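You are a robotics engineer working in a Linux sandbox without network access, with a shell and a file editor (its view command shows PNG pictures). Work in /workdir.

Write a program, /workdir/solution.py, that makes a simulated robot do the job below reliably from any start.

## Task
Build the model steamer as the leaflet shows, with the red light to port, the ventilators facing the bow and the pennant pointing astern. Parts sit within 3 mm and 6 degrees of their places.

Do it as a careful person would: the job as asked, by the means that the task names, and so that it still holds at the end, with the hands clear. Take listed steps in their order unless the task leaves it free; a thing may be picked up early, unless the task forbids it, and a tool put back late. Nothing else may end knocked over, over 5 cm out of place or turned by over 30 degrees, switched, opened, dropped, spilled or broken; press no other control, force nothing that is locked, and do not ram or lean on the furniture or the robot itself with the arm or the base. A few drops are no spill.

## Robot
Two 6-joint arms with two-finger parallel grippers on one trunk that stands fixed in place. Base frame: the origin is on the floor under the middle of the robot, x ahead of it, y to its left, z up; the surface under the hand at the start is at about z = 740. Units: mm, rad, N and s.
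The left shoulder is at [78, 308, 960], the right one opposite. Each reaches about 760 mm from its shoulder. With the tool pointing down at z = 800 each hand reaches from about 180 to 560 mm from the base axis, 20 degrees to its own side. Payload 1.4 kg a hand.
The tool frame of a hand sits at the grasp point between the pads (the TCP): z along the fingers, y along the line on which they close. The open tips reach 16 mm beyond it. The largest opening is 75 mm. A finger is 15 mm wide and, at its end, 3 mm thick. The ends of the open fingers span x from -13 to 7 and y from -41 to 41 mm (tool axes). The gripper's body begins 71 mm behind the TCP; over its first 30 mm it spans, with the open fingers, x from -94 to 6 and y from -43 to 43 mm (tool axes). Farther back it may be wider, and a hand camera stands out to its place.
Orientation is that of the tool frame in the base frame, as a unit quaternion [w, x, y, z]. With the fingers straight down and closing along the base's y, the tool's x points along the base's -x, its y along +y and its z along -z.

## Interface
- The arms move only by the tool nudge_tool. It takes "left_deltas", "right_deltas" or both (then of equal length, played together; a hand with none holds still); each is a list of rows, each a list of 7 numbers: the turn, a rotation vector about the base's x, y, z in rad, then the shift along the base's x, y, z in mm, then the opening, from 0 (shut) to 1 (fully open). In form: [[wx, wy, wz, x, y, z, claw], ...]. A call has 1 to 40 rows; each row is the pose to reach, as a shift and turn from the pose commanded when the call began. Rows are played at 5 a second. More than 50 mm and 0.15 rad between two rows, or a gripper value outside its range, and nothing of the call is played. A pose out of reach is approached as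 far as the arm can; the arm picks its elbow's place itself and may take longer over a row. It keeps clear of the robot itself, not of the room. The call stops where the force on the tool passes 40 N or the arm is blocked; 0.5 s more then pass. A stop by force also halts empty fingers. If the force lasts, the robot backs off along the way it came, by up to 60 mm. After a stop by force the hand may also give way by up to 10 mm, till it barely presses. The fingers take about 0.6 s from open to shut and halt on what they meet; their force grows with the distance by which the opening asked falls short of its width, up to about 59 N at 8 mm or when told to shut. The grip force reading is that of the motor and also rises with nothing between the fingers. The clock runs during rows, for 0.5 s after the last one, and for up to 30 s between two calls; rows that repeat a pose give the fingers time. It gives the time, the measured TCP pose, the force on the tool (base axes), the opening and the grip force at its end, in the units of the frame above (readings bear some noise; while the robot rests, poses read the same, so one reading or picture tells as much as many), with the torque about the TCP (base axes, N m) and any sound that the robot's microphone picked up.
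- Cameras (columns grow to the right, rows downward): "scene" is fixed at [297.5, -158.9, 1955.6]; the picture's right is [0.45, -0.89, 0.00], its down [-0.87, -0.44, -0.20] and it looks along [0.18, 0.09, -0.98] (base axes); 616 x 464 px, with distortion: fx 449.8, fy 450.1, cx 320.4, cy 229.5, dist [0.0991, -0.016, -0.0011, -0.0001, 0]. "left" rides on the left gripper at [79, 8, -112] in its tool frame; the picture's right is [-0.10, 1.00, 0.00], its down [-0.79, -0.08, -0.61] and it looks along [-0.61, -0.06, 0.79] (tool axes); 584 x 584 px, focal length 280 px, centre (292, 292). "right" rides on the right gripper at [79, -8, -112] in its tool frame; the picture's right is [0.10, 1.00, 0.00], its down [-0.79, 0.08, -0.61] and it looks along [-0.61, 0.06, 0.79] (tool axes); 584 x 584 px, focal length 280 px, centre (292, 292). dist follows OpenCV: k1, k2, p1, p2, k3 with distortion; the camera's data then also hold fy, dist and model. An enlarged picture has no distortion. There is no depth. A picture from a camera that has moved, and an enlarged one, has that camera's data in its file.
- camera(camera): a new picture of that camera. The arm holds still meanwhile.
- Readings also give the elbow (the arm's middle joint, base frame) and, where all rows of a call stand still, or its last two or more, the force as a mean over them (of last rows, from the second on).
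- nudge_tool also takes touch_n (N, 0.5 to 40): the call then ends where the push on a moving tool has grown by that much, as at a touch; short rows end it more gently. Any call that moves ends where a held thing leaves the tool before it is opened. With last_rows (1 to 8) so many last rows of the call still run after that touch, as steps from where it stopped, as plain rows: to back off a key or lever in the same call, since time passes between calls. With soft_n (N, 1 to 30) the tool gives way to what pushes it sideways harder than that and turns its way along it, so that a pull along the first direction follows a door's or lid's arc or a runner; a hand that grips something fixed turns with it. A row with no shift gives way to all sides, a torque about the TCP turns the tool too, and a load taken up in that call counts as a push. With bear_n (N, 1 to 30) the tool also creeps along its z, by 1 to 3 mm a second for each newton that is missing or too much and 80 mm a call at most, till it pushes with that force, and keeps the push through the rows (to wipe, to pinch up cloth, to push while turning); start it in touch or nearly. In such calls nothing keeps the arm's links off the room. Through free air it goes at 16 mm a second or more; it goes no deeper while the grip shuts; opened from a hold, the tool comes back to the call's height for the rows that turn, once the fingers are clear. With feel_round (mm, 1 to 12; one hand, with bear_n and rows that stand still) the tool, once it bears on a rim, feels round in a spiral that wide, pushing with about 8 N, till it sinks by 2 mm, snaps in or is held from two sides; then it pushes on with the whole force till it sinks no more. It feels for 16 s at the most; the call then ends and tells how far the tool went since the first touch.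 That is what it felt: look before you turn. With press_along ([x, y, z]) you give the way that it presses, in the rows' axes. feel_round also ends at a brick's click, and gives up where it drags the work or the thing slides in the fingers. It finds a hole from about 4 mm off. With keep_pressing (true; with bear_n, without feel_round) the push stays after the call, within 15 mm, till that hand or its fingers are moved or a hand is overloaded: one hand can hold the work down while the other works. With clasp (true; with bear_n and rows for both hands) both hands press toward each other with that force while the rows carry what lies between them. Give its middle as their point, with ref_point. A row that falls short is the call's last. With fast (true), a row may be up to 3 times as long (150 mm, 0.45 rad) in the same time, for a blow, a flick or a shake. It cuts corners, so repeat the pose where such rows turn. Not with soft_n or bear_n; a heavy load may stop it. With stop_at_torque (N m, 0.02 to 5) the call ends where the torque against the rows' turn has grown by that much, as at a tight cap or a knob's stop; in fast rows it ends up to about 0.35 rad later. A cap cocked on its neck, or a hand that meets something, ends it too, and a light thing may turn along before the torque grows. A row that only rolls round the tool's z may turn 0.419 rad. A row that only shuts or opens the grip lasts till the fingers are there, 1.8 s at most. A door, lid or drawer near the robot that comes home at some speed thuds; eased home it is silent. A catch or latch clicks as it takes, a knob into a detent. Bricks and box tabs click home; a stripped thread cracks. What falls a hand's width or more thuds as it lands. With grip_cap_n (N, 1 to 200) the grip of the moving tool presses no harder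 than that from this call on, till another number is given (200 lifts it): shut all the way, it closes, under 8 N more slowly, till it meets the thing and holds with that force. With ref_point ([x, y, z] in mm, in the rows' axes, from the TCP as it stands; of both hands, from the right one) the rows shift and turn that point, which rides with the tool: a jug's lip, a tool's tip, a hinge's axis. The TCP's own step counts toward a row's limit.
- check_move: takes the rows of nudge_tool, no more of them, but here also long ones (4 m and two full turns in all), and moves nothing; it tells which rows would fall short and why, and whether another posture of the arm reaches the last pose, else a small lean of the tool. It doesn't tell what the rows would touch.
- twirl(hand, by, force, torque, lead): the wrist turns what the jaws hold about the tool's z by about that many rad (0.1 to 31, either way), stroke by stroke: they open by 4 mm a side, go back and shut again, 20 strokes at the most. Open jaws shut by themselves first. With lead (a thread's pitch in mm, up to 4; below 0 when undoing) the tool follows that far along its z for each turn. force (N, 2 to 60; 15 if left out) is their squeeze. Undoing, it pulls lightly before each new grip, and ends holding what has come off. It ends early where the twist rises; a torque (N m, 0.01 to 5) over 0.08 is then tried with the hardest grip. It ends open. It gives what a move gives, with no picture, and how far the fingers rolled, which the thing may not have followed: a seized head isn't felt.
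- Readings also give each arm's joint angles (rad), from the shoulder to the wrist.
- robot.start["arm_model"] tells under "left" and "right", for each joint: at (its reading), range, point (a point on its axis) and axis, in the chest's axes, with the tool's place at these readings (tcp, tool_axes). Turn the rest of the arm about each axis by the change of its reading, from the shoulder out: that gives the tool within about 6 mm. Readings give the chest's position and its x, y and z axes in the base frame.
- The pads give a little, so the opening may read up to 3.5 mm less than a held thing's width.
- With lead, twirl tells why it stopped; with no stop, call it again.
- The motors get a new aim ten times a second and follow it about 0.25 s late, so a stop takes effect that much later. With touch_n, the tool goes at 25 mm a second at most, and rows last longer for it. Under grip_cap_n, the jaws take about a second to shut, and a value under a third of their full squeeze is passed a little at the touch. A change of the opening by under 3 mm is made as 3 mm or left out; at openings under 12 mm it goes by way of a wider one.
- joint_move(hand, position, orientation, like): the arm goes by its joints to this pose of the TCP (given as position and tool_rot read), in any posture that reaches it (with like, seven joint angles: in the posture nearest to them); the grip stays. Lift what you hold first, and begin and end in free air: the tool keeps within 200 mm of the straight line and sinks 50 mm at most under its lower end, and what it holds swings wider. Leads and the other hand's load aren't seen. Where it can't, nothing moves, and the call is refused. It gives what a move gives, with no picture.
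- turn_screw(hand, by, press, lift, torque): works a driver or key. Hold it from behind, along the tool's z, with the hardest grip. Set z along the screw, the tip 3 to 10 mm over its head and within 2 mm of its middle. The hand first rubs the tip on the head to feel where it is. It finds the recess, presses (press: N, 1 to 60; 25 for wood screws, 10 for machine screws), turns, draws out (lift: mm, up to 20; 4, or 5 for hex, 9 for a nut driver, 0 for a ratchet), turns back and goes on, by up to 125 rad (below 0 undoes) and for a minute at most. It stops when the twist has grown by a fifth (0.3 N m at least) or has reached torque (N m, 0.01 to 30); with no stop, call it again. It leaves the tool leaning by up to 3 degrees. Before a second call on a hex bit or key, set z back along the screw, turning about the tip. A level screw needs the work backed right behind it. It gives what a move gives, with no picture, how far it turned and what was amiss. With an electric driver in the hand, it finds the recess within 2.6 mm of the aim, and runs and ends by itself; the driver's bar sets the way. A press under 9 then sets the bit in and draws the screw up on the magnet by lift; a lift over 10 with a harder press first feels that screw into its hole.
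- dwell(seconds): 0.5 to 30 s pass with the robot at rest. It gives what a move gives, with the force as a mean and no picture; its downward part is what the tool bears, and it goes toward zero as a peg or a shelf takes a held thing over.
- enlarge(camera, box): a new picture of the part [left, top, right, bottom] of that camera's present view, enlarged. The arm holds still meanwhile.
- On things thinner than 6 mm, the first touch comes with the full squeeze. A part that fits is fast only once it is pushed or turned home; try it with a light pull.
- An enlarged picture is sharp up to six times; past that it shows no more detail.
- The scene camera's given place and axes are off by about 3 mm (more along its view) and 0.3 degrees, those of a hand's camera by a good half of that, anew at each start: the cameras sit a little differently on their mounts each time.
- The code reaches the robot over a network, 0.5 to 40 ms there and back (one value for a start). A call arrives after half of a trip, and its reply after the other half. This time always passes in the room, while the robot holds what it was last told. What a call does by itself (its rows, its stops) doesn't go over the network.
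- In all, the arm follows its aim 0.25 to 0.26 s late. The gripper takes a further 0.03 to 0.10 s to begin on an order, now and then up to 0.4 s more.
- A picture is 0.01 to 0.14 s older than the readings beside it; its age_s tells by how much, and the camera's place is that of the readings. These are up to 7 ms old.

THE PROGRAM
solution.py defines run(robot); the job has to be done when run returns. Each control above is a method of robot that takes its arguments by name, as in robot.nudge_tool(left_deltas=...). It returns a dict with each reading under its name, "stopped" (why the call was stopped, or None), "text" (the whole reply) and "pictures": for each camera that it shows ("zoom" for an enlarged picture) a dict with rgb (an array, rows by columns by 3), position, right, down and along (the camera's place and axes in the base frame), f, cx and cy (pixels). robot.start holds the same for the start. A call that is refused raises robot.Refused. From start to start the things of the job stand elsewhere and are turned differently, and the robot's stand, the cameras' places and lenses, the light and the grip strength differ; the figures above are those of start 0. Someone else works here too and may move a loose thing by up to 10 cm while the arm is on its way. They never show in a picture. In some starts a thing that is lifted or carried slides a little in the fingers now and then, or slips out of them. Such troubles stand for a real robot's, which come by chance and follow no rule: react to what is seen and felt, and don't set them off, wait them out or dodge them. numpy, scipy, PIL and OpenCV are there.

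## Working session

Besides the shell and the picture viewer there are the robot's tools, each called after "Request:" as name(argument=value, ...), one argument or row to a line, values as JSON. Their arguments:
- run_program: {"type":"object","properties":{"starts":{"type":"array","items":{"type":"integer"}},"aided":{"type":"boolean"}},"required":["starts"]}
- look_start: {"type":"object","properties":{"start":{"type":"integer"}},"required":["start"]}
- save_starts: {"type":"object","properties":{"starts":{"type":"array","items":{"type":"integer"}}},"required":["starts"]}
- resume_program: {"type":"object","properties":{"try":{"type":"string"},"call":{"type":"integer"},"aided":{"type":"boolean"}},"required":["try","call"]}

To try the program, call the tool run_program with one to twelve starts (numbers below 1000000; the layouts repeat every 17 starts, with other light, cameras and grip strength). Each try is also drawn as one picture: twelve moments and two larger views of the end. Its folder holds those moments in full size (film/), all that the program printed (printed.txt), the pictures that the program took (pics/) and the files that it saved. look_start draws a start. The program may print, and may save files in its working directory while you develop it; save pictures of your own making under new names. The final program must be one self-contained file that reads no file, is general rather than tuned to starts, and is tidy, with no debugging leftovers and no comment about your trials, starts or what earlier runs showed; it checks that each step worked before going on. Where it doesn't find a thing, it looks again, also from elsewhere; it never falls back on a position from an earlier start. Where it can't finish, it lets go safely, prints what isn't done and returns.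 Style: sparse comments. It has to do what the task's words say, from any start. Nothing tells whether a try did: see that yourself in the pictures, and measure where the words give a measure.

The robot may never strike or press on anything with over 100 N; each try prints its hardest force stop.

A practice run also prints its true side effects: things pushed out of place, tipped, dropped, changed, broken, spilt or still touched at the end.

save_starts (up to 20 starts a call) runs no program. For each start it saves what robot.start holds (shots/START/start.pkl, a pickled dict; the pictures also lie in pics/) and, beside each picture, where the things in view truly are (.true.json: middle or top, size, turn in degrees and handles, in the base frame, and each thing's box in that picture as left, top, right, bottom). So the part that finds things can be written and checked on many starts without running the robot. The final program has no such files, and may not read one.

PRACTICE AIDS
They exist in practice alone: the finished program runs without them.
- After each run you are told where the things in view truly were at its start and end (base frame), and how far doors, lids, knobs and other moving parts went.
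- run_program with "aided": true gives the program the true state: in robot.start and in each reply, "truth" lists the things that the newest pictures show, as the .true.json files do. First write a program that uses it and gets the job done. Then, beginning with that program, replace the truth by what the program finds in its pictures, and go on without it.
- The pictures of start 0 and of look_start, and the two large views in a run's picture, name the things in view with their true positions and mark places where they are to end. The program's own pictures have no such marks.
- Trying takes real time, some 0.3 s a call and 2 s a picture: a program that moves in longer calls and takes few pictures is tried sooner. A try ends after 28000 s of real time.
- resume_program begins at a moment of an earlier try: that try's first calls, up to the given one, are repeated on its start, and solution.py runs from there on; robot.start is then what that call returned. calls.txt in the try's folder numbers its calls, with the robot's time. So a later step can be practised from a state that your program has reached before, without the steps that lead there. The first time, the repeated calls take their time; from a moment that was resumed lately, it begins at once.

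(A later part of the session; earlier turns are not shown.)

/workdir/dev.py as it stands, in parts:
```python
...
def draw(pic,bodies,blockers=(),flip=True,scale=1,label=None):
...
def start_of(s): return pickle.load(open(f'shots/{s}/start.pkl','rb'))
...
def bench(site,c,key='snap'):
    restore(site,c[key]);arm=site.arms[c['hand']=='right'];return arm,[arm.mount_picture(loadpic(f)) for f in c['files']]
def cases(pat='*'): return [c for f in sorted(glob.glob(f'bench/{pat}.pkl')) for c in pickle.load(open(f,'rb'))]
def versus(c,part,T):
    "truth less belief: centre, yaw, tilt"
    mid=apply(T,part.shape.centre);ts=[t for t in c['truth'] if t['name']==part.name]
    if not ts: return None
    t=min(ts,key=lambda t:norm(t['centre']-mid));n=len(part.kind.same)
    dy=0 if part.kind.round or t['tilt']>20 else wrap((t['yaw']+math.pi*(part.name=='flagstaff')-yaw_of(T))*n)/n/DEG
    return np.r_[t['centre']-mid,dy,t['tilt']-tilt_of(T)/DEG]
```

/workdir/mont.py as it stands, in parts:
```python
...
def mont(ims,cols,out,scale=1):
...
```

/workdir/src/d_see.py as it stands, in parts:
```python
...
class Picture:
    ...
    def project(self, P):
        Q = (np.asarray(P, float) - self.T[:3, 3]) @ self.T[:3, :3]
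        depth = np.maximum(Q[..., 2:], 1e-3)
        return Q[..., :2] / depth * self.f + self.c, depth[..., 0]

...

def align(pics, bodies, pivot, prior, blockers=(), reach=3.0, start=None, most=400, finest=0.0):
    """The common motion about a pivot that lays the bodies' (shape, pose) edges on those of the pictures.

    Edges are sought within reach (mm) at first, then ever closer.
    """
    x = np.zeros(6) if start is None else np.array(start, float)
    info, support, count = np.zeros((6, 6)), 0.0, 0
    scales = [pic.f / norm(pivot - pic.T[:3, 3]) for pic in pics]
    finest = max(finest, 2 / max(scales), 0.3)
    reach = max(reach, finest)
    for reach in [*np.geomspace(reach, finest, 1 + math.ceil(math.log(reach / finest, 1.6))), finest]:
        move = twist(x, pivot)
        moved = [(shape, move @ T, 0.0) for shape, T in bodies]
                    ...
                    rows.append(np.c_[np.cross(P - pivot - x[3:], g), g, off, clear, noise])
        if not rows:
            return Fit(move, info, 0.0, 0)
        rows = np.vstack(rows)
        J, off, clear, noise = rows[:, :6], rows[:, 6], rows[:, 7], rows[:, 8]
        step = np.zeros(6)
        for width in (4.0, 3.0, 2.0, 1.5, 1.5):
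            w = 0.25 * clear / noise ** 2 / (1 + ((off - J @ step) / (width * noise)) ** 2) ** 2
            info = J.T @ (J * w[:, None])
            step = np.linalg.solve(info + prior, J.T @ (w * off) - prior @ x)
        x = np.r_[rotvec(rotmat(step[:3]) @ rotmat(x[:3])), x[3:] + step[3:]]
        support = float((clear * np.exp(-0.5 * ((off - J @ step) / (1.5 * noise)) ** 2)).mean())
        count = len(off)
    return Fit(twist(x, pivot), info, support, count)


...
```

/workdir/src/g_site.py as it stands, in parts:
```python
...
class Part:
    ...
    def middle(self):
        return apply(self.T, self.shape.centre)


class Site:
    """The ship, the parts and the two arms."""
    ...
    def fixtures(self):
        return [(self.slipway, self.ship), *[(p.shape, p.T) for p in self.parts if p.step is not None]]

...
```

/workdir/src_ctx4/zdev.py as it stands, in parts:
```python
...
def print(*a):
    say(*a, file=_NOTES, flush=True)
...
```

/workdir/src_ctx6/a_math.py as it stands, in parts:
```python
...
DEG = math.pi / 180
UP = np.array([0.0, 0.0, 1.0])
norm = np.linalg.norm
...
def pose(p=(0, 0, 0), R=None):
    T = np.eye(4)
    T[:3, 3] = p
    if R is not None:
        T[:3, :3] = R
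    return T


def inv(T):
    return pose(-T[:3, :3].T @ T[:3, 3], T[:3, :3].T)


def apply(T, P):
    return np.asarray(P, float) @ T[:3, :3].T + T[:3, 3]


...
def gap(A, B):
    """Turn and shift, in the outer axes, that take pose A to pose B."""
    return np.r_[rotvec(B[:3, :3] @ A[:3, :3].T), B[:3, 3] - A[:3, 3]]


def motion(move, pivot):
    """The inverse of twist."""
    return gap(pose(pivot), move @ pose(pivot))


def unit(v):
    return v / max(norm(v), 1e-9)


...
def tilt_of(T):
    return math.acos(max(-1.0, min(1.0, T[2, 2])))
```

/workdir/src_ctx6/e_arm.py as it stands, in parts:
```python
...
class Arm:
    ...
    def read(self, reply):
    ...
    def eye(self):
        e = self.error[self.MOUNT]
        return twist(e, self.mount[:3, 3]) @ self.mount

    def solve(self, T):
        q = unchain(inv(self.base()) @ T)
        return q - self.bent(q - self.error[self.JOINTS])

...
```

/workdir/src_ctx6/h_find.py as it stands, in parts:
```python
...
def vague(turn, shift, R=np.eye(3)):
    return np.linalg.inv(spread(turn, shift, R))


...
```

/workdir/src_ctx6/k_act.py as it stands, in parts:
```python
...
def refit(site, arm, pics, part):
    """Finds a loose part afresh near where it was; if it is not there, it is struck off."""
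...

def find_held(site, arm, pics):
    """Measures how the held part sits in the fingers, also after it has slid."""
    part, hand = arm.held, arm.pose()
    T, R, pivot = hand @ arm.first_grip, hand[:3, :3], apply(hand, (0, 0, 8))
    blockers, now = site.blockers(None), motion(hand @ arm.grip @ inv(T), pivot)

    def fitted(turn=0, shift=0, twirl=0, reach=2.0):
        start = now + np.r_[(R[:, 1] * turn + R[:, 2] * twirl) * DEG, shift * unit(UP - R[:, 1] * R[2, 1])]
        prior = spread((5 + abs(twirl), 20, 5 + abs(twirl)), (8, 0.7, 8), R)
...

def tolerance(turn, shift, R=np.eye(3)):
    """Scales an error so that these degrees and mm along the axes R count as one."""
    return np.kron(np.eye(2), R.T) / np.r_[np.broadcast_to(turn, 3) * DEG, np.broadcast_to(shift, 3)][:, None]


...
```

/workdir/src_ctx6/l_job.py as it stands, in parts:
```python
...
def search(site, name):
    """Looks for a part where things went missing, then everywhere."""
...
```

```bash
cd /workdir; export OMP_NUM_THREADS=1 OPENBLAS_NUM_THREADS=1; cp -r src src_ctx7; python3 - <<'E'
import re
p='src/d_see.py';s=open(p).read()
s=s.replace('''def align(pics, bodies, pivot, prior, blockers=(), reach=3.0, start=None, most=400, finest=0.0):
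    """The common motion about a pivot that lays the bodies' (shape, pose) edges on those of the pictures.

    Edges are sought within reach (mm) at first, then ever closer.
    """''','''def align(pics, bodies, pivot, prior, blockers=(), reach=3.0, start=None, most=400, finest=0.0, trust=np.inf):
    """The common motion about a pivot that lays the bodies' (shape, pose) edges on those of the pictures.

    Edges are sought within reach (mm) at first, then ever closer. Together they weigh no more than trust (1/mm^2).
    """''')
s=s.replace('''            info = J.T @ (J * w[:, None])
''','''            w *= min(1.0, trust / (w @ (J[:, 3:] ** 2).sum(1) + 1e-9))
            info = J.T @ (J * w[:, None])
''')
open(p,'w').write(s)
p='src/k_act.py';s=open(p).read()
a=s.index('def find_held');b=s.index('def tolerance')
s=s[:a]+'''PAR = dict(trust=300, K=25, finest=0.6, slip=3.0, proc=(0.5, 0.25), first=((1.2, 1.5, 1.2), (0.9, 0.5, 0.9)))  #D


def find_held(site, arm, pics):
    """Measures how the held part sits in the fingers; it is taken to have slid only where the pictures clearly say so."""
    part, hand = arm.held, arm.pose()
    T, R, pivot = hand @ arm.grip, hand[:3, :3], apply(hand, (0, 0, 8))
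    axes, blockers = np.kron(np.eye(2), R), site.blockers(None)
    firm = axes @ (vague(*PAR['first']) if arm.grip_doubt is None else arm.grip_doubt) @ axes.T + vague(*PAR['proc'])
    down = np.r_[0, 0, 0, unit(R[:, 1] * R[2, 1] - UP)]
    slid = firm + vague((2, 5, 2), (1.5, 0.3, 1.5), R) + 9 * np.outer(down, down)
    astray = firm + vague((15, 25, 15), (7, 1, 7), R)

    def fitted(doubt, odds, turn=0, shift=0, twirl=0, reach=2.0):
        start = np.r_[(R[:, 1] * turn + R[:, 2] * twirl) * DEG, 0, 0, 0] + shift * down
        fit = align(pics, [(part.shape, T)], pivot, np.linalg.inv(doubt), blockers, reach, start, 250, PAR['finest'], PAR['trust'])
        x = motion(fit.move, pivot)
        fit.merit = PAR['K'] * fit.support * min(1, fit.count / 60) ** 0.5 - 0.5 * x @ np.linalg.solve(doubt, x) - odds
        fit.doubt = np.linalg.solve(np.eye(6) + doubt @ fit.info, doubt)
        fit.odds = odds  #D
        return fit
    fits = [fitted(firm, 0), *[fitted(slid, PAR['slip'], turn, shift) for turn, shift in ((0, 0), (0, 3), (0, 7), (-6, 0), (6, 0))]]
    if max(fit.support for fit in fits) < 0.55:
        fits += [fitted(astray, 2 * PAR['slip'], turn, shift, 0, 3.0) for turn in (-45, -30, -18, -9, 0, 9, 18, 30, 45) for shift in (-6, 0, 6, 12)]
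        fits += [fitted(astray, 2 * PAR['slip'], turn, 0, twirl, 3.0) for turn in (-15, 0, 15) for twirl in (-35, -18, 18, 35)]
    fit = max(fits, key=lambda fit: fit.merit)
    x = motion(fit.move, pivot)
    mark('held', name=part.name, support=fit.support, count=fit.count, x=np.r_[R.T @ x[:3] / DEG, R.T @ x[3:]], odds=fit.odds, first=fits[0].support)  #D
    if fit.support < 0.33 and fit.count > 15:
        note('  held?', round(fit.support, 2), fit.count)  #D
        return False
    arm.grip, arm.grip_doubt, part.T = inv(hand) @ fit.move @ T, axes.T @ fit.doubt @ axes, fit.move @ T
    return True


'''+s[b:]
open(p,'w').write(s)
E
cat > t58.py <<'E'
"in-hand benchmark: replays find_held over each hold; t58 PATTERN 'dict(par)' [NAME...] (verbose with names)"
from dev import *
import collections
site=Site(NS(start=start_of(0)));res=collections.defaultdict(list);last=None
PAR.update(eval(sys.argv[2]));names=sys.argv[3:]
def note(*a): pass
M={}
def mark(t,**k): M.update(k)
for c in cases(sys.argv[1]):
    if c['what']!='held' or not c['ok']: continue
    name=c['pick']['name']
    if names and name.split()[0] not in names: continue
    if not any(t['name']==name for t in c['truth']) and not names: continue
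    key=(c['run'],c['pick']['at'])
    if key==last and k>=4: continue
    arm,pics=bench(site,c)
    if key!=last: arm.grip=arm.first_grip;arm.grip_doubt=None;k=0
    else: arm.grip,arm.grip_doubt=keep;k+=1
    last=key;part=arm.held
    if part is None: continue
    ok=find_held(site,arm,pics);keep=arm.grip,arm.grip_doubt
    a,b=versus(c,part,arm.pose()@arm.first_grip),versus(c,part,arm.pose()@arm.grip)
    if names:
        R=arm.pose()[:3,:3];d=gap(arm.first_grip,arm.grip)
        print(c['run'][9:],c['n'],name[:5],k,'ok' if ok else 'NO',f"s{M['support']:.2f}/{M['first']:.2f} n{M['count']} o{M['odds']:.0f}",*(('pick',np.r_[R.T@a[:3],a[3:]].round(),'est',np.r_[R.T@b[:3],b[3:]].round(1)) if a is not None else (d[3:].round(1),)),'rot',(d[:3]/DEG).round())
    if a is None or norm(b[:3])>25: continue
    res[name].append(np.r_[norm(a[:2]),abs(a[2]),abs(a[4]),norm(b[:2]),abs(b[2]),abs(b[4]),abs(b[3]),not ok,M['odds']>0])
if os.environ.get('V'):
  print('            n   pick: xy z tilt | est: xy z tilt yaw   (median / 90%)')
  for n,r in res.items():
    r=np.array(r);print(f'{n:12s}{len(r):3d}',np.median(r[:,:7],0).round(1),np.percentile(r[:,:7],90,0).round(1),r[:,7:].sum(0))
if res: r=np.vstack(list(res.values()));print(sys.argv[2],len(r),np.minimum(r,[4,4,8,4,4,8,8,1,1]).mean(0))
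E
(time V=1 python3 t58.py '017*' '{}') 2>&1 & python3 t58.py '017*' 'dict(slip=1e3)'; wait
```

```text
  held? 0.22 290
Traceback (most recent call last):
  File "/workdir/t58.py", line 27, in <module>
    res[name].append(np.r_[norm(a[:2]),abs(a[2]),abs(a[4]),norm(b[:2]),abs(b[2]),abs(b[4]),abs(b[3]),not ok,M['odds']>0])
                                                                                                            ~^^^^^^^^
KeyError: 'odds'

real	0m4.648s
user	0m4.411s
sys	0m0.147sTraceback (most recent call last):
  File "/workdir/t58.py", line 27, in <module>
    res[name].append(np.r_[norm(a[:2]),abs(a[2]),abs(a[4]),norm(b[:2]),abs(b[2]),abs(b[4]),abs(b[3]),not ok,M['odds']>0])
                                                                                                            ~^^^^^^^^
KeyError: 'odds'
```

```bash
cd /workdir; export OMP_NUM_THREADS=1 OPENBLAS_NUM_THREADS=1; sed -i 's/^def mark(t,\*\*k): M.update(k)/import dev;dev.mark=lambda t,**k: M.update(k);dev.note=note/' t58.py
(time V=1 python3 t58.py '017*' '{}') 2>&1 & python3 t58.py '017*' 'dict(slip=1e3)'; wait
```

```text
            n   pick: xy z tilt | est: xy z tilt yaw   (median / 90%)
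saloon       31 [1.3 1.8 1.5 0.7 0.5 0.3 0.2] [ 5.7  8.1 13.9  2.9  1.2  0.8  0.4] [ 2. 13.]
boat deck    48 [1.5 0.6 0.3 1.2 0.9 0.3 0.2] [2.6 2.1 0.9 2.6 2.8 0.8 0.5] [1. 6.]
capstan      22 [1.  0.4 0.4 0.8 0.3 0.3 0. ] [2.5 0.9 0.7 1.  0.6 0.7 0. ] [0. 1.]
hatch cover  37 [0.7 0.6 0.7 0.8 0.4 0.5 0.2] [1.4 2.2 3.3 1.7 2.9 9.2 0.7] [0. 2.]
stern cabin  16 [0.9 0.4 0.4 0.7 0.3 0.3 0.3] [2.1 0.7 0.6 1.3 0.7 0.6 0.6] [0. 0.]
foremast     14 [3.2 1.2 0.6 2.3 1.  0.7 0. ] [4.9 2.  1.1 3.3 2.  1.6 0. ] [0. 0.]
wheelhouse   27 [0.9 0.5 0.7 0.5 0.5 0.4 0.2] [3.  1.5 2.6 1.9 0.8 0.7 0.6] [0. 2.]
funnel       22 [1.1 0.7 0.3 0.8 0.4 0.5 0. ] [1.8 1.4 0.8 1.5 1.1 0.9 0. ] [0. 0.]
lifeboat     40 [0.6 0.4 0.6 0.6 0.3 0.4 0.2] [1.6 1.3 2.2 0.9 0.8 0.9 1. ] [0. 2.]
ventilator   46 [1.1 0.9 0.7 0.8 0.5 0.4 0.7] [3.  1.7 4.3 2.5 1.1 1.9 9. ] [0. 1.]
red light    15 [1.3 0.6 2.8 0.8 0.4 0.4 0. ] [ 3.8  1.3 12.9  3.2  1.   1.6  0. ] [0. 2.]
green light  17 [0.9 0.8 0.4 0.6 0.4 0.3 0. ] [2.  1.5 0.9 1.5 1.  0.8 0. ] [0. 0.]
binnacle     19 [0.6 0.5 0.3 0.4 0.9 0.5 0. ] [1.  1.2 1.1 0.7 1.3 1.1 0. ] [0. 0.]
mainmast      5 [1.2 0.1 0.4 1.2 0.4 0.3 0. ] [1.4 0.3 0.5 1.6 0.5 0.6 0. ] [0. 0.]
{} 359 [1.27 0.88 1.12 0.99 0.7  0.7  0.4  0.01 0.08]

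real	2m3.894s
user	2m1.184s
sys	0m0.837s
dict(slip=1e3) 359 [1.27 0.88 1.12 1.07 0.77 0.97 0.41 0.08 0.  ]
```

```bash
cd /workdir; export OMP_NUM_THREADS=1 OPENBLAS_NUM_THREADS=1; python3 t58.py '017*' '{}' hatch boat foremast ventilator red > /tmp/o1.txt & python3 t58.py '017*' 'dict(trust=1000)' ; wait; python3 - <<'E'
import re
for l in open('/tmp/o1.txt'):
    m=re.search(r'est \[([^\]]*)\]',l)
    if m:
        v=[abs(float(x)) for x in m[1].split()]
        if max(v[:3])>2 or max(v[3:])>3 or ' o0' not in l: print(re.sub(r'\s+',' ',l).replace('. ',' ').replace('.]',']'))
E
```

```text
dict(trust=1000) 359 [1.27 0.88 1.12 0.94 0.71 0.68 0.33 0.01 0.08]
0 245 boat 1 ok s0.72/0.72 n490 o0 pick [-2 3 -9 -0 -0] est [-2 3 -8.7 -0 -0.3] rot [ 0 0 -0] 
0 248 boat 2 ok s0.69/0.69 n490 o0 pick [-2 4 -9 -0 -0] est [-2.1 4.2 -8.9 0.1 -0.5] rot [ 0 0 -0] 
0 268 boat 3 ok s0.70/0.70 n486 o0 pick [ 0 -0 -4 0 0] est [-0.1 0.1 -3.2 0.2 0.5] rot [ 0 1 -0] 
0 283 boat 0 ok s0.65/0.25 n490 o3 pick [ 2 -1 -1 0 -1] est [-0 -0.9 -3.7 0.4 -0.9] rot [0 0 0] 
0 286 boat 1 ok s0.67/0.67 n486 o0 pick [ 2 -0 -2 -0 0] est [ 0.5 -0.7 -4.3 0.1 -0.1] rot [0 0 0] 
0 289 boat 2 ok s0.66/0.66 n486 o0 pick [ 2 -1 -1 -0 -0] est [ 0 -0.8 -3.4 0 -0.3] rot [0 0 0] 
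0 300 boat 3 ok s0.64/0.64 n484 o0 pick [ 1 -1 -1 -0 -0] est [-0.3 -1 -3.5 0.4 0.1] rot [1 0 0] 
0 318 boat 0 ok s0.74/0.64 n490 o3 pick [ 2 -0 -2 0 -1] est [ 0.3 0.2 -2.6 0.5 -0.5] rot [ 0 -0 0] 
0 321 boat 1 ok s0.74/0.74 n484 o0 pick [ 1 -1 -2 -0 -1] est [-0.5 -0.1 -2.4 0.1 -0.7] rot [ 0 -0 0] 
0 324 boat 2 ok s0.73/0.73 n483 o0 pick [ 2 -0 -2 1 -0] est [ 0.1 0 -2.6 0.9 -0 ] rot [ 0 -0 0] 
0 334 boat 3 ok s0.74/0.74 n481 o0 pick [ 1 -1 -1 -1 0] est [-0.4 -0.3 -2.1 0.5 0.1] rot [ 1 -0 1] 
0 350 boat 0 ok s0.64/0.64 n493 o0 pick [ 1 -0 -3 0 0] est [-0.1 -0.6 -3.6 0.4 -0.2] rot [ 0 0 -0] 
0 353 boat 1 ok s0.65/0.65 n485 o0 pick [ 1 -1 -3 0 -0] est [ 0.2 -1.1 -3.6 0.2 -0.6] rot [ 0 0 -0] 
0 356 boat 2 ok s0.65/0.65 n485 o0 pick [ 1 -1 -2 1 0] est [ 0.1 -1.2 -2.9 0.9 -0.1] rot [ 0 0 -0] 
0 367 boat 3 ok s0.65/0.65 n487 o0 pick [ 1 -0 -2 -0 1] est [ 0 -0.4 -2.5 0.4 0.7] rot [0 0 0] 
0 382 boat 0 ok s0.73/0.73 n492 o0 pick [ 0 -1 -2 0 1] est [-0.3 -0.2 -2.1 0.5 -0 ] rot [0 1 0] 
0 385 boat 1 ok s0.74/0.74 n485 o0 pick [ 0 -0 -3 0 1] est [-0.4 0.1 -2.9 0.2 -0.2] rot [0 1 0] 
0 388 boat 2 ok s0.75/0.75 n484 o0 pick [ 1 -0 -2 1 0] est [-0.1 0.3 -2.7 1 -0.6] rot [0 1 0] 
0 413 boat 0 ok s0.74/0.74 n493 o0 pick [ 0 -0 -3 0 0] est [-0.6 0 -2.6 0.5 -0.2] rot [ 0 0 -0] 
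0 416 boat 1 ok s0.66/0.66 n485 o0 pick [-2 6 2 0 0] est [-3.1 6.4 1.5 0.2 -0 ] rot [ 0 0 -0] 
0 510 hatch 0 ok s0.63/0.63 n533 o0 pick [ 1 -1 -3 1 -1] est [ 0.8 -1 -2.5 0.8 -1 ] rot [-0 -0 -0] 
0 566 forem 1 ok s0.72/0.72 n322 o0 pick [ 2 -0 -3 0 0] est [ 1.2 -0.6 -3 0 -0.9] rot [0 1 0] 
0 569 forem 2 ok s0.69/0.69 n317 o0 pick [ 1 -1 -3 0 -0] est [ 0.4 -1.2 -3 0 0.8] rot [-0 1 0] 
0 587 forem 3 ok s0.62/0.62 n240 o0 pick [ 1 -0 -3 0 -1] est [ 0.2 -0.5 -2.9 0 0.3] rot [-0 1 0] 
0 599 forem 4 ok s0.68/0.68 n320 o0 pick [ 2 -1 -3 0 1] est [ 1.7 -1.1 -2.9 0 0.2] rot [-0 1 0] 
12 115 boat 1 ok s0.74/0.65 n483 o3 pick [ 1 1 -1 1 0] est [ 0.1 0.4 -0.6 0.2 -0.4] rot [-1 1 -0] 
12 376 venti 0 ok s0.53/0.53 n303 o0 pick [ 1 -0 -3 14 1] est [ 1.6 -0 -3.2 14.1 1.1] rot [-0 0 0] 
12 379 venti 1 ok s0.51/0.51 n228 o0 pick [-0 -1 -3 15 3] est [ 0.2 -0.7 -2.5 15.1 2.9] rot [0 0 0] 
12 382 venti 2 ok s0.50/0.50 n233 o0 pick [-0 -2 -3 15 -0] est [ 0.2 -1.2 -2.4 14.5 -0.4] rot [-0 0 0] 
12 385 venti 3 ok s0.48/0.48 n224 o0 pick [ 0 -2 -2 15 2] est [ 0.6 -1.2 -1.4 14.6 1.4] rot [-0 0 0] 
12 388 venti 4 ok s0.50/0.50 n254 o0 pick [-1 -0 -2 15 -0] est [-0.2 0 -1.4 14.5 -0.7] rot [-0 0 0] 
12 412 red l 0 ok s0.89/0.19 n219 o6 pick [-3 1 1 0 18] est [-0.1 0.1 -0.3 0 -0.5] rot [-13 2 13] 
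12 434 red l 0 ok s0.63/0.63 n176 o0 pick [ 1 0 -3 0 0] est [ 1.6 0.3 -2.5 0 0.2] rot [ 0 0 -0] 
12 437 red l 1 ok s0.63/0.63 n168 o0 pick [ 1 1 -4 0 -0] est [ 1.2 0.7 -2.9 0 -0.4] rot [ 0 0 -0] 
12 440 red l 2 ok s0.67/0.67 n170 o0 pick [ 1 1 -4 0 -1] est [ 0.8 1 -2.8 0 -0.4] rot [ 0 0 -0] 
12 457 red l 3 ok s0.68/0.68 n153 o0 pick [ 2 -0 -4 0 1] est [ 1.5 -0.5 -3.2 0 0.2] rot [ 0 -0 -0] 
12 613 hatch 0 ok s0.83/0.71 n496 o3 pick [-1 -2 0 0 -4] est [-0.1 -1.6 0.5 0 -0.8] rot [ 3 -1 -2] 
12 692 forem 0 ok s0.82/0.82 n314 o0 pick [-3 -0 4 0 -1] est [-2.9 0 3.9 0 -0.9] rot [-0 -0 0] 
12 695 forem 1 ok s0.71/0.71 n326 o0 pick [-3 0 4 0 1] est [-1.7 0.1 2.9 0 -1.6] rot [-0 -2 0] 
12 698 forem 2 ok s0.66/0.66 n320 o0 pick [-2 0 5 0 1] est [-1.2 0.5 3 0 -1.7] rot [-0 -2 0] 
12 701 forem 3 ok s0.65/0.65 n319 o0 pick [-3 -0 4 0 1] est [-1.5 -0.1 2.2 0 -1.1] rot [-0 -2 0] 
12 712 forem 4 ok s0.67/0.67 n258 o0 pick [-2 0 3 0 -2] est [-0.1 0.1 1.1 0 -4.4] rot [-0 -3 0] 
16 506 red l 0 ok s0.58/0.58 n246 o0 pick [ 0 -1 -0 0 6] est [ 0.5 -0.9 -0.1 0 4.8] rot [-1 -0 0] 
16 509 red l 1 ok s0.76/0.59 n225 o3 pick [-1 0 0 0 -6] est [-0.5 0 -0.1 0 -1.7] rot [-3 1 2] 
2 96 boat 1 ok s0.72/0.58 n486 o3 pick [-1 -0 -0 -1 1] est [-0.1 -0.1 -0.3 0 -0.2] rot [1 1 1] 
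2 545 hatch 0 ok s0.73/0.23 n253 o6 pick [-2 0 -2 -0 5] est [ -5.1 -0.3 -2.2 -3.6 -19.1] rot [-3 24 3] 
2 548 hatch 1 ok s0.70/0.70 n221 o0 pick [-2 1 -2 -0 2] est [ -4.4 0.2 -2.2 -3.3 -22.4] rot [-3 24 4] 
2 551 hatch 2 ok s0.77/0.77 n221 o0 pick [-2 1 -2 -0 -5] est [ -4.2 0.2 -2.4 -0.7 -23.1] rot [-3 24 4] 
2 554 hatch 3 ok s0.80/0.80 n221 o0 pick [-2 -0 -2 0 -3] est [ -4.4 -0.5 -2.7 -0.3 -23.9] rot [-3 24 4] 
5 115 boat 1 ok s0.70/0.32 n466 o3 pick [ 1 0 3 -0 2] est [ 1.6 0.5 -0.4 -0.1 -0.4] rot [-0 -3 -0] 
5 330 venti 0 ok s0.59/0.59 n412 o0 pick [ 1 1 -3 -3 -8] est [ 1.2 0.1 -2.8 -2.9 -8.2] rot [-0 0 1] 
5 333 venti 1 ok s0.62/0.62 n315 o0 pick [ 0 1 -4 -4 1] est [ 0.5 -0.1 -2.8 -3.9 0.7] rot [-0 0 1] 
5 336 venti 2 ok s0.63/0.63 n285 o0 pick [ 0 1 -4 -4 9] est [ 0.3 0.6 -2.8 -3.3 8.2] rot [-0 0 1] 
5 339 venti 3 ok s0.62/0.62 n267 o0 pick [ 0 2 -4 -4 9] est [ 0.4 1 -2.5 -3.1 8 ] rot [-0 0 2] 
5 388 venti 2 ok s0.88/0.64 n293 o3 pick [-0 1 -2 1 -1] est [-0.4 0.6 0.1 0.6 1.2] rot [-0 5 -0] 
9 309 boat 0 ok s0.69/0.69 n525 o0 pick [ 1 1 -2 -1 -0] est [ 0.5 1.1 -2.1 -0.1 -0.1] rot [ 1 -0 0] 
9 341 boat 3 NO s0.28/0.28 n524 o0 pick [-0 -0 -2 1 4] est [-0.2 -0.4 -2.1 1.6 3.7] rot [ 1 -0 0] 
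9 351 boat 4 ok s0.61/0.40 n494 o3 pick [-0 -0 -1 1 2] est [-0.3 -0.2 -0.8 0.2 0.9] rot [-1 2 -0] 
```

```bash
cd /workdir; export OMP_NUM_THREADS=1 OPENBLAS_NUM_THREADS=1; cat > t60.py <<'E'
"held overlays: t60 RUN:N ..."
from dev import *
site=Site(NS(start=start_of(0)));ims=[]
for a in sys.argv[1:]:
    r,n=a.split(':');cs=cases(r);c=next(c for c in cs if c['n']==int(n))
    for k,d in enumerate([d for d in cs if d['what']=='held' and d['pick']['at']==c['pick']['at'] and d['n']<=c['n']]):
        arm,pics=bench(site,d)
        arm.grip,arm.grip_doubt=keep if k else (arm.first_grip,None)
        find_held(site,arm,pics);keep=arm.grip,arm.grip_doubt
    ims.append(draw(pics[1],[(arm.held.shape,arm.held.T)],site.blockers(None),label=a))
mont(ims,'v/m.png',3,520)
E
cat mont.py; python3 t60.py 017_start12:376 017_start2:545 017_start5:330 017_start12:434 017_start12:692 017_start12:382
```

```text
import sys,cv2,numpy as np
def mont(ims,cols,out,scale=1):
    ims=[cv2.imread(i) if isinstance(i,str) else i for i in ims]
    if scale!=1: ims=[cv2.resize(i,None,fx=scale,fy=scale,interpolation=cv2.INTER_CUBIC if scale>1 else cv2.INTER_AREA) for i in ims]
    h=max(i.shape[0] for i in ims);w=max(i.shape[1] for i in ims)
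    rows=(len(ims)+cols-1)//cols
    M=np.zeros((rows*h,cols*w,3),np.uint8)
    for k,i in enumerate(ims):
        r,c=divmod(k,cols);M[r*h:r*h+i.shape[0],c*w:c*w+i.shape[1]]=i
    cv2.imwrite(out,M)
if __name__=='__main__':
    mont(sys.argv[4:],int(sys.argv[2]),sys.argv[1],float(sys.argv[3]))Traceback (most recent call last):
  File "/workdir/t60.py", line 11, in <module>
    mont(ims,'v/m.png',3,520)
    ~~~~^^^^^^^^^^^^^^^^^^^^^
  File "/workdir/mont.py", line 4, in mont
    if scale!=1: ims=[cv2.resize(i,None,fx=scale,fy=scale,interpolation=cv2.INTER_CUBIC if scale>1 else cv2.INTER_AREA) for i in ims]
                      ~~~~~~~~~~^^^^^^^^^^^^^^^^^^^^^^^^^^^^^^^^^^^^^^^^^^^^^^^^^^^^^^^^^^^^^^^^^^^^^^^^^^^^^^^^^^^^^^^
cv2.error: OpenCV(4.12.0) /io/opencv/modules/core/src/alloc.cpp:73: error: (-4:Insufficient memory) Failed to allocate 276664627200 bytes in function 'OutOfMemoryError'
```

```bash
cd /workdir; export OMP_NUM_THREADS=1 OPENBLAS_NUM_THREADS=1; sed -i "s|mont(ims,'v/m.png',3,520)|mont(ims,3,'v/m.png',.85)|" t60.py;  python3 t60.py 017_start12:376 017_start2:545 017_start5:330 017_start12:434 017_start12:692 017_start12:382
```

```text
(no output)
```

View /workdir/v/m.png

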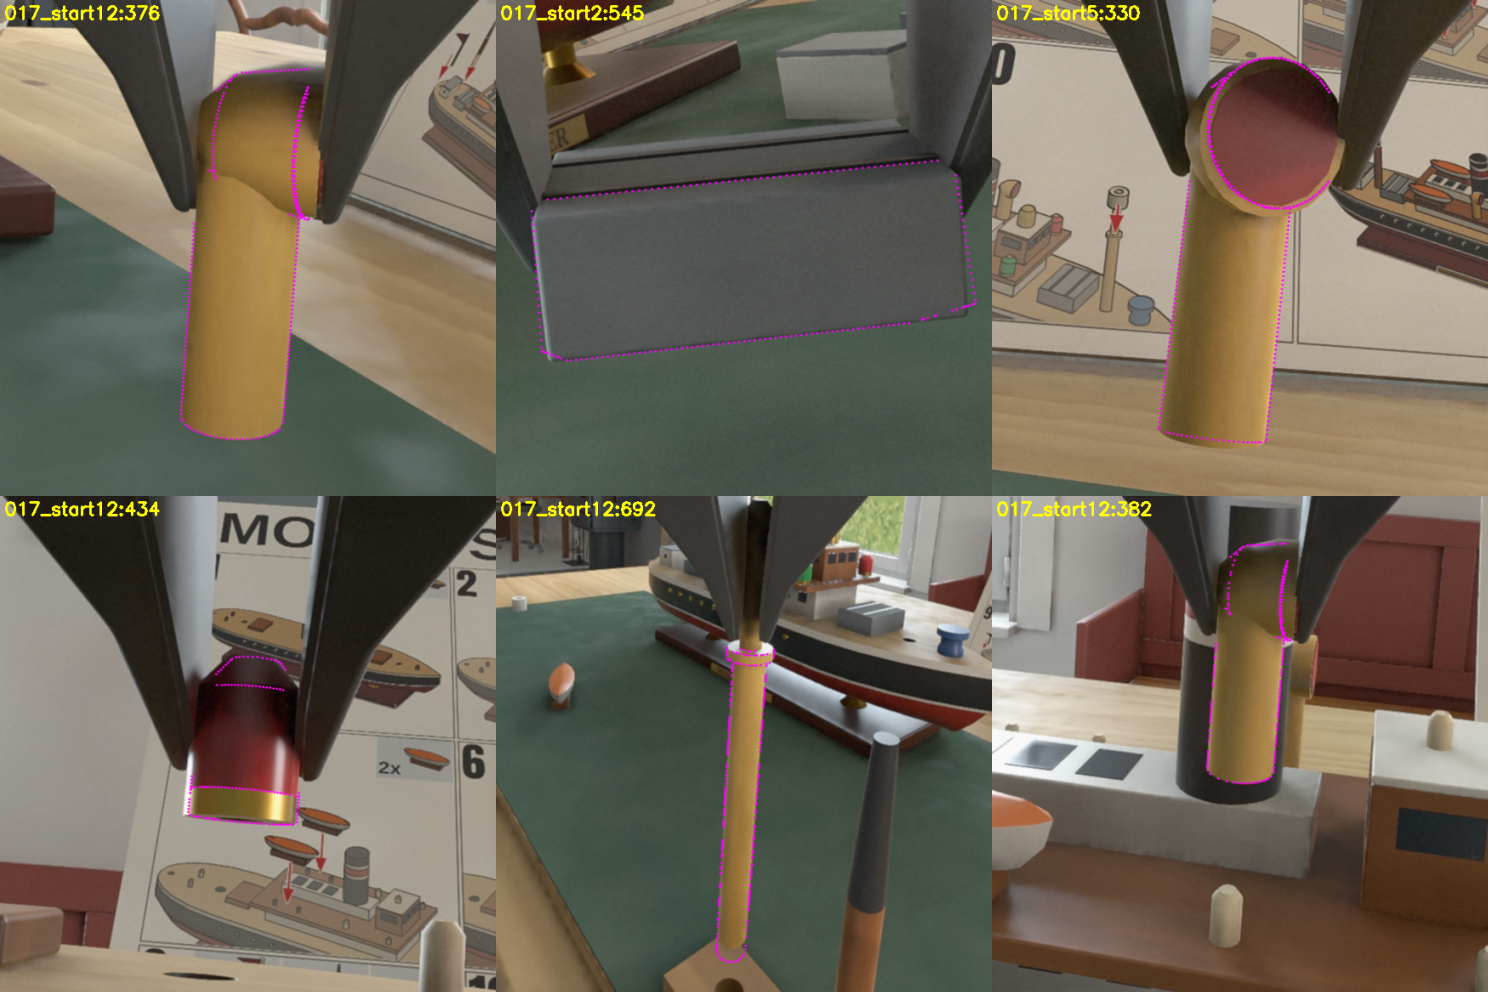

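```bash
cd /workdir; export OMP_NUM_THREADS=1 OPENBLAS_NUM_THREADS=1; python3 - <<'E'
p='src/k_act.py';s=open(p).read()
a=s.index('PAR = dict');b=s.index('def tolerance')
s=s[:a]+'''PAR = dict(trust=600, K=30, finest=0.6, slip=3.0, proc=(0.5, 0.25), first=((1.5, 2.5, 1.5), (1.2, 0.5, 1.2)))  #D


def find_held(site, arm, pics):
    """Measures how the held part sits in the fingers; it is taken to have slid only where the pictures clearly say so."""
    part, hand = arm.held, arm.pose()
    T, R, pivot = hand @ arm.grip, hand[:3, :3], apply(hand, (0, 0, 8))
    axes, blockers = np.kron(np.eye(2), R), site.blockers(None)
    down, pitch, roll = np.r_[0, 0, 0, unit(R[:, 1] * R[2, 1] - UP)], np.r_[R[:, 1], 0, 0, 0] * DEG, np.r_[R[:, 2], 0, 0, 0] * DEG
    spin = np.r_[T[:3, 2], np.cross(T[:3, 2], pivot - T[:3, 3])] * DEG * (not part.kind.round and not part.kind.pegs_apart)
    firm = axes @ (vague(*PAR['first']) if arm.grip_doubt is None else arm.grip_doubt) @ axes.T + vague(*PAR['proc']) + np.outer(spin, spin)
    slid = firm + vague((2, 5, 2), (1.5, 0.3, 1.5), R) + 9 * np.outer(down, down) + 100 * np.outer(spin, spin)
    astray = firm + vague((15, 25, 15), (7, 1, 7), R)
    turn = min(6, 3 / norm(apply(T, part.shape.points) - pivot, axis=1).max() / DEG)

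    def fitted(doubt, odds, start, reach=2.0):
        fit = align(pics, [(part.shape, T)], pivot, np.linalg.inv(doubt), blockers, reach, start, 250, PAR['finest'], PAR['trust'])
        x = motion(fit.move, pivot)
        fit.cost, fit.doubt = odds + x @ np.linalg.solve(doubt, x) / 2, np.linalg.solve(np.eye(6) + doubt @ fit.info, doubt)
        fit.odds = odds  #D
        return fit
    starts = [*[k * down for k in (-3, 0, 3, 7)], *[k * turn * pitch for k in (-2, -1, 1, 2)], *[k * spin for k in (-14, 14) if spin.any()]]
    fits = [fitted(firm, 0, None), *[fitted(slid, PAR['slip'], start) for start in starts]]
    if max(fit.support for fit in fits) < 0.55:
        starts = [a * pitch + k * down for a in (-45, -30, -18, -9, 0, 9, 18, 30, 45) for k in (-6, 0, 6, 12)]
        starts += [a * pitch + b * roll for a in (-15, 0, 15) for b in (-35, -18, 18, 35)]
        fits += [fitted(astray, 2 * PAR['slip'], start, 3.0) for start in starts]
    most = max(60, *[fit.count for fit in fits[:9]])
    fit = max(fits, key=lambda fit: PAR['K'] * fit.support * min(1, fit.count / most) ** 0.5 - fit.cost)
    x = motion(fit.move, pivot)  #D
    mark('held', name=part.name, support=fit.support, count=fit.count, x=np.r_[R.T @ x[:3] / DEG, R.T @ x[3:]], odds=fit.odds, first=fits[0].support)  #D
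    if fit.support < 0.33 and fit.count > 15:
        note('  held?', round(fit.support, 2), fit.count)  #D
        return False
    arm.grip, arm.grip_doubt, part.T = inv(hand) @ fit.move @ T, axes.T @ fit.doubt @ axes, fit.move @ T
    return True


'''+s[b:]
open(p,'w').write(s)
E
cat > fl.py <<'E'
import re,sys
for l in sys.stdin:
    m=re.search(r'est \[([^\]]*)\]',l)
    if m:
        v=[abs(float(x)) for x in m[1].split()]
        if (max(v[:3])>2 or max(v[3:])>3) and not l.startswith('0 '): print(re.sub(r'\s+',' ',l).replace('. ',' ').replace('.]',']'))
    else: print(l,end='')
E
python3 t58.py '017*' '{}' hatch boat foremast ventilator red saloon > /tmp/o1.txt & V=1 python3 t58.py '017*' '{}' ; wait; grep est /tmp/o1.txt | python3 fl.py
```

```text
            n   pick: xy z tilt | est: xy z tilt yaw   (median / 90%)
saloon       31 [1.3 1.8 1.5 0.7 0.5 0.3 0.1] [ 5.7  8.1 13.9  2.9  1.3  0.6  0.4] [ 2. 12.]
boat deck    48 [1.5 0.6 0.3 1.2 0.8 0.3 0.3] [2.6 2.1 0.9 2.6 2.8 0.7 0.5] [0. 5.]
capstan      22 [1.  0.4 0.4 0.8 0.3 0.3 0. ] [2.5 0.9 0.7 1.1 0.7 0.7 0. ] [0. 1.]
hatch cover  37 [0.7 0.6 0.7 0.6 0.3 0.4 0.2] [1.4 2.2 3.3 1.  0.8 1.  0.8] [0. 3.]
stern cabin  16 [0.9 0.4 0.4 0.7 0.4 0.3 0.3] [2.1 0.7 0.6 1.2 0.8 0.5 0.5] [0. 0.]
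foremast     14 [3.2 1.2 0.6 2.5 1.  0.9 0. ] [4.9 2.  1.1 4.7 2.2 2.2 0. ] [0. 1.]
wheelhouse   27 [0.9 0.5 0.7 0.6 0.6 0.4 0.2] [3.  1.5 2.6 1.3 0.9 0.5 0.6] [0. 2.]
funnel       22 [1.1 0.7 0.3 0.6 0.5 0.7 0. ] [1.8 1.4 0.8 1.6 1.2 0.9 0. ] [0. 0.]
lifeboat     40 [0.6 0.4 0.6 0.6 0.3 0.4 0.3] [1.6 1.3 2.2 1.  0.9 1.3 1. ] [0. 3.]
ventilator   46 [1.1 0.9 0.7 0.8 0.5 0.3 0.9] [3.  1.7 4.3 1.8 1.1 1.7 2.8] [0. 2.]
red light    15 [1.3 0.6 2.8 0.5 0.3 0.5 0. ] [ 3.8  1.3 12.9  2.4  1.   1.   0. ] [0. 2.]
green light  17 [0.9 0.8 0.4 0.5 0.4 0.6 0. ] [2.  1.5 0.9 0.8 0.8 0.8 0. ] [0. 0.]
binnacle     19 [0.6 0.5 0.3 0.5 0.8 1.2 0. ] [1.  1.2 1.1 0.8 1.3 3.1 0. ] [0. 0.]
mainmast      5 [1.2 0.1 0.4 1.6 0.7 0.3 0. ] [1.4 0.3 0.5 2.  0.8 0.6 0. ] [0. 0.]
{} 359 [1.27 0.88 1.12 0.94 0.67 0.63 0.34 0.01 0.09]
12 376 venti 0 ok s0.53/0.53 n303 o0 pick [ 1 -0 -3 14 1] est [ 1.6 -0 -3.2 14.3 0.9] rot [0 0 0] 
12 379 venti 1 ok s0.75/0.51 n187 o3 pick [-0 -1 -3 15 3] est [ 0.3 -0.7 -3.1 -0.7 1.4] rot [-12 -1 -11] 
12 382 venti 2 ok s0.65/0.65 n191 o0 pick [-0 -2 -3 15 -0] est [ 0.2 -1.2 -2.8 -2.3 0.2] rot [-12 -2 -11] 
12 434 red l 0 ok s0.63/0.63 n177 o0 pick [ 1 0 -3 0 0] est [ 1.4 0.2 -2.2 0 0.3] rot [ 0 0 -0] 
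12 457 red l 3 ok s0.76/0.76 n158 o0 pick [ 2 -0 -4 0 1] est [ 1 -0.5 -2.2 0 -0 ] rot [ 0 -0 -1] 
12 692 forem 0 ok s0.82/0.82 n314 o0 pick [-3 -0 4 0 -1] est [-2.7 0 3.7 0 -0.7] rot [ 0 -0 0] 
12 695 forem 1 ok s0.71/0.71 n326 o0 pick [-3 0 4 0 1] est [-1.7 0.2 2.9 0 -1.7] rot [-0 -2 0] 
12 698 forem 2 ok s0.67/0.67 n321 o0 pick [-2 0 5 0 1] est [-1.2 0.5 2.9 0 -1.7] rot [-0 -2 0] 
12 712 forem 4 ok s0.69/0.69 n258 o0 pick [-2 0 3 0 -2] est [ 0.1 0.1 0.7 0 -4.5] rot [-0 -3 1] 
5 330 venti 0 ok s0.61/0.61 n425 o0 pick [ 1 1 -3 -3 -8] est [ 0.7 0.2 -2 -2.9 -8.2] rot [-1 -0 1] 
5 333 venti 1 ok s0.67/0.67 n323 o0 pick [ 0 1 -4 -4 1] est [-0.2 0 -1.9 -3.8 0.5] rot [-0 0 2] 
5 336 venti 2 ok s0.68/0.68 n294 o0 pick [ 0 1 -4 -4 9] est [-0.4 0.7 -1.8 -3 8 ] rot [-0 0 2] 
5 339 venti 3 ok s0.68/0.68 n272 o0 pick [ 0 2 -4 -4 9] est [-0.3 1.1 -1.6 -2.9 7.9] rot [-0 0 2] 
9 205 saloo 1 NO s0.22/0.22 n290 o0 pick [10 -1 13 -3 14] est [ 7.8 -0.3 10.6 -2 14.6] rot [ 4 0 -4] 
9 209 saloo 2 NO s0.18/0.18 n292 o0 pick [11 -1 15 -2 14] est [ 9.2 0.1 12.7 -1.5 15 ] rot [ 4 0 -4] 
9 309 boat 0 ok s0.69/0.69 n525 o0 pick [ 1 1 -2 -1 -0] est [ 0.5 1.1 -2.2 -0 -0.1] rot [ 1 -0 0] 
```

```bash
cd /workdir; export OMP_NUM_THREADS=1 OPENBLAS_NUM_THREADS=1; cat > t61.py <<'E'
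"refit benchmark: t61 PATTERN [NAME...]; with names: verbose and overlays"
from dev import *
import collections,dev
site=Site(NS(start=start_of(0)));res=collections.defaultdict(list);names=sys.argv[2:];M={};ims=[]
dev.mark=lambda t,**k: M.update({t:k});dev.note=lambda *a:0
for c in cases(sys.argv[1]):
    if c['what']!='refit': continue
    name=c['marks']['refit']['name']
    if names and name.split()[0] not in names and f"{c['run'][9:]}:{c['n']}" not in names: continue
    arm,pics=bench(site,c);M.clear()
    part=min([p for p in site.parts if p.name==name and p.step is None],key=lambda p:norm(pics[1].project(p.middle())[0]-pics[1].size/2))
    a=versus(c,part,part.T)
    try: refit(site,arm,pics,part);ok=True
    except Trouble: ok=False
    b=versus(c,part,part.T)
    bad=b is None or not ok or norm(b[:3])>2 or abs(b[3])>3 or abs(b[4])>2.5
    if names or bad and b is not None:
        print(f"{c['run'][9:]}:{c['n']}",name[:5],'ok' if ok else 'NO','' if c['ok'] else 'lost','was',None if a is None else a.round().astype(int),'now',None if b is None else b.round(1),f'tilt {tilt_of(part.T)/DEG:.0f}',np.round(M.get('refit2',{}).get('fits',[]),2)[...,:1].ravel())
        if len(ims)<12: ims.append(draw(pics[1],[(part.shape,part.T),*site.fixtures()],site.blockers(arm,[part],False),label=f"{c['run'][9:]}:{c['n']}"))
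    if b is not None and ok: res[name].append(np.r_[norm(b[:2]),abs(b[2]),abs(b[3]),abs(b[4])])
if ims: mont(ims,4,'v/m.png',.65)
r=np.vstack(list(res.values()));print('all',len(r),np.minimum(r,[4,4,8,8]).mean(0))
E
time python3 t61.py '017*'
```

```text
0:47 saloo NO lost was [ 54 -32  -4   0  -1] now [ 53.7 -31.8  -3.7   0.3  -0.6] tilt 1 []
0:63 saloo ok  was [-1  0 -1  0  0] now [-2.8  0.5 -0.1  0.2 -0.2] tilt 0 [0.89 0.89]
0:147 saloo NO lost was [ 0 -1  0  0  0] now [-0.4 -0.5 -0.4  0.4 -0.2] tilt 0 []
0:236 boat  ok  was [0 0 0 0 0] now [ 2.9 -0.2 -0.1  0.1 -0.2] tilt 0 [0.73 0.73]
0:275 boat  ok  was [ 0  0 -1  0  0] now [-1.7 -0.5  2.5  0.5 -0.7] tilt 1 [0.7  0.26]
0:307 boat  ok  was [ 0  0 -1  0  0] now [-1.7 -0.2  2.4  0.2 -0.8] tilt 1 [0.7  0.26]
0:341 boat  ok  was [ 0  0 -1  0  0] now [-1.5 -0.1  2.5  0.5 -0.9] tilt 1 [0.7  0.26]
0:374 boat  ok  was [ 0  0 -1  0  0] now [-1.3 -0.   2.1  0.5 -0.7] tilt 1 [0.69 0.28]
0:405 boat  ok  was [ 0  0 -1  0  0] now [-1.3 -0.3  2.2  0.6 -0.8] tilt 1 [0.71 0.25]
0:448 capst ok  was [2 3 0 0 0] now [-2.2  0.2 -0.3  0.  -0.2] tilt 0 [0.82 0.81]
0:502 hatch ok  was [-2  1  1  1 -1] now [-1.  -2.3  0.3  0.7 -0.7] tilt 1 [0.88 0.88]
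12:216 lifeb NO  was [-1  0  0  0 -2] now [-0.5 -0.1  0.3 -0.2 -2.3] tilt 2 []
12:219 lifeb NO  was [ 0  0  0  0 -1] now [-0.2  0.  -0.1  0.4 -0.9] tilt 1 []
12:228 lifeb NO  was [ 0  2 -1 -1 -3] now [-0.2  2.4 -1.3 -0.6 -2.7] tilt 3 []
12:247 lifeb ok  was [  7 -10   0 -28   0] now [ 2.   0.6 -0.3 -0.1 -0.1] tilt 0 [0.78 0.78]
12:250 lifeb NO  was [2 1 0 0 0] now [ 2.   0.6 -0.3 -0.1 -0.1] tilt 0 []
12:259 lifeb NO  was [ 0  2 -1 -1 -4] now [-0.2  2.4 -1.1 -0.7 -3.6] tilt 4 []
12:423 red l ok  was [ 0 -1  0  0  0] now [-3.3 -0.6  0.   0.  -0. ] tilt 0 [0.67 0.64]
12:494 binna ok  was [ 0  0  1  0 -4] now [-0.   0.2 -0.4  0.  -6.6] tilt 7 [0.53 0.41]
12:685 forem ok  was [0 0 0 0 0] now [ 3.   3.7 -2.1  0.  -1. ] tilt 1 [0.76]
16:46 saloo ok  was [ 1 -2 -2  0 -1] now [-3.4  0.2 -0.  -0.  -0.1] tilt 0 [0.82 0.82]
2:46 saloo NO  was [ 58 -32  -2  -4   0] now [ 57.7 -32.5  -2.2  -3.9  -0.4] tilt 0 []
2:383 green ok  was [ 2  0 -2  0  0] now [ 2.6 -0.3 -1.7  0.  -0.6] tilt 1 [0.89 0.79]
2:435 binna ok  was [ 1  0  0  0 -5] now [ -0.2  -0.2   0.1   0.  -12.6] tilt 13 [0.55]
5:251 lifeb ok  was [-6  0  0  5  0] now [  0.7   1.4   0.3  -2.4 -16.8] tilt 17 [0.68]
5:320 venti ok  was [ 1  0  0 -4 -1] now [-2.1 -0.3  0.8 -4.  -7.6] tilt 8 [0.65 0.55]
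5:323 venti ok  was [-2  0  1 -4 -8] now [-2.7 -0.2  1.1 -2.9 -8.8] tilt 9 [0.67 0.59]
9:216 boat  NO  was [0 0 1 0 0] now [-0.4  0.1  0.6  0.3 -0.1] tilt 0 []
9:231 boat  NO  was [0 0 1 0 0] now [-0.3  0.2  0.7  0.3 -0.3] tilt 0 []
9:246 boat  NO  was [1 0 0 0 0] now [ 0.8  0.2  0.4  0.3 -0.4] tilt 0 []
9:261 boat  NO  was [0 0 1 0 0] now [-0.3  0.2  0.7  0.3 -0.4] tilt 0 []
9:358 wheel ok  was [0 0 0 1 0] now [-0.1  2.1  0.   0.2 -0. ] tilt 0 [0.73 0.76]
9:455 saloo NO  was [ 122 -173    7   84  -11] now [ 122.4 -173.2    6.6   84.2  -10.9] tilt 11 []
all 111 [0.91 0.36 0.33 0.56]
real	1m19.628s
user	1m19.695s
sys	0m0.419s
```

```bash
cd /workdir; export OMP_NUM_THREADS=1 OPENBLAS_NUM_THREADS=1; python3 t61.py '017*' 12:685 12:423 16:46 2:435 5:251 5:320 12:216 9:216 2:383 0:275 12:494 9:358; sed -i 's/mont(ims,4/mont(ims,4/' t61.py
```

```text
0:275 boat  ok  was [ 0  0 -1  0  0] now [-1.7 -0.5  2.5  0.5 -0.7] tilt 1 [0.7  0.26]
12:216 lifeb NO  was [-1  0  0  0 -2] now [-0.5 -0.1  0.3 -0.2 -2.3] tilt 2 []
12:423 red l ok  was [ 0 -1  0  0  0] now [-3.3 -0.6  0.   0.  -0. ] tilt 0 [0.67 0.64]
12:494 binna ok  was [ 0  0  1  0 -4] now [-0.   0.2 -0.4  0.  -6.6] tilt 7 [0.53 0.41]
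12:685 forem ok  was [0 0 0 0 0] now [ 3.   3.7 -2.1  0.  -1. ] tilt 1 [0.76]
16:46 saloo ok  was [ 1 -2 -2  0 -1] now [-3.4  0.2 -0.  -0.  -0.1] tilt 0 [0.82 0.82]
2:383 green ok  was [ 2  0 -2  0  0] now [ 2.6 -0.3 -1.7  0.  -0.6] tilt 1 [0.89 0.79]
2:435 binna ok  was [ 1  0  0  0 -5] now [ -0.2  -0.2   0.1   0.  -12.6] tilt 13 [0.55]
5:251 lifeb ok  was [-6  0  0  5  0] now [  0.7   1.4   0.3  -2.4 -16.8] tilt 17 [0.68]
5:320 venti ok  was [ 1  0  0 -4 -1] now [-2.1 -0.3  0.8 -4.  -7.6] tilt 8 [0.65 0.55]
9:216 boat  NO  was [0 0 1 0 0] now [-0.4  0.1  0.6  0.3 -0.1] tilt 0 []
9:358 wheel ok  was [0 0 0 1 0] now [-0.1  2.1  0.   0.2 -0. ] tilt 0 [0.73 0.76]
all 10 [2.14 0.79 0.7  3.28]
```

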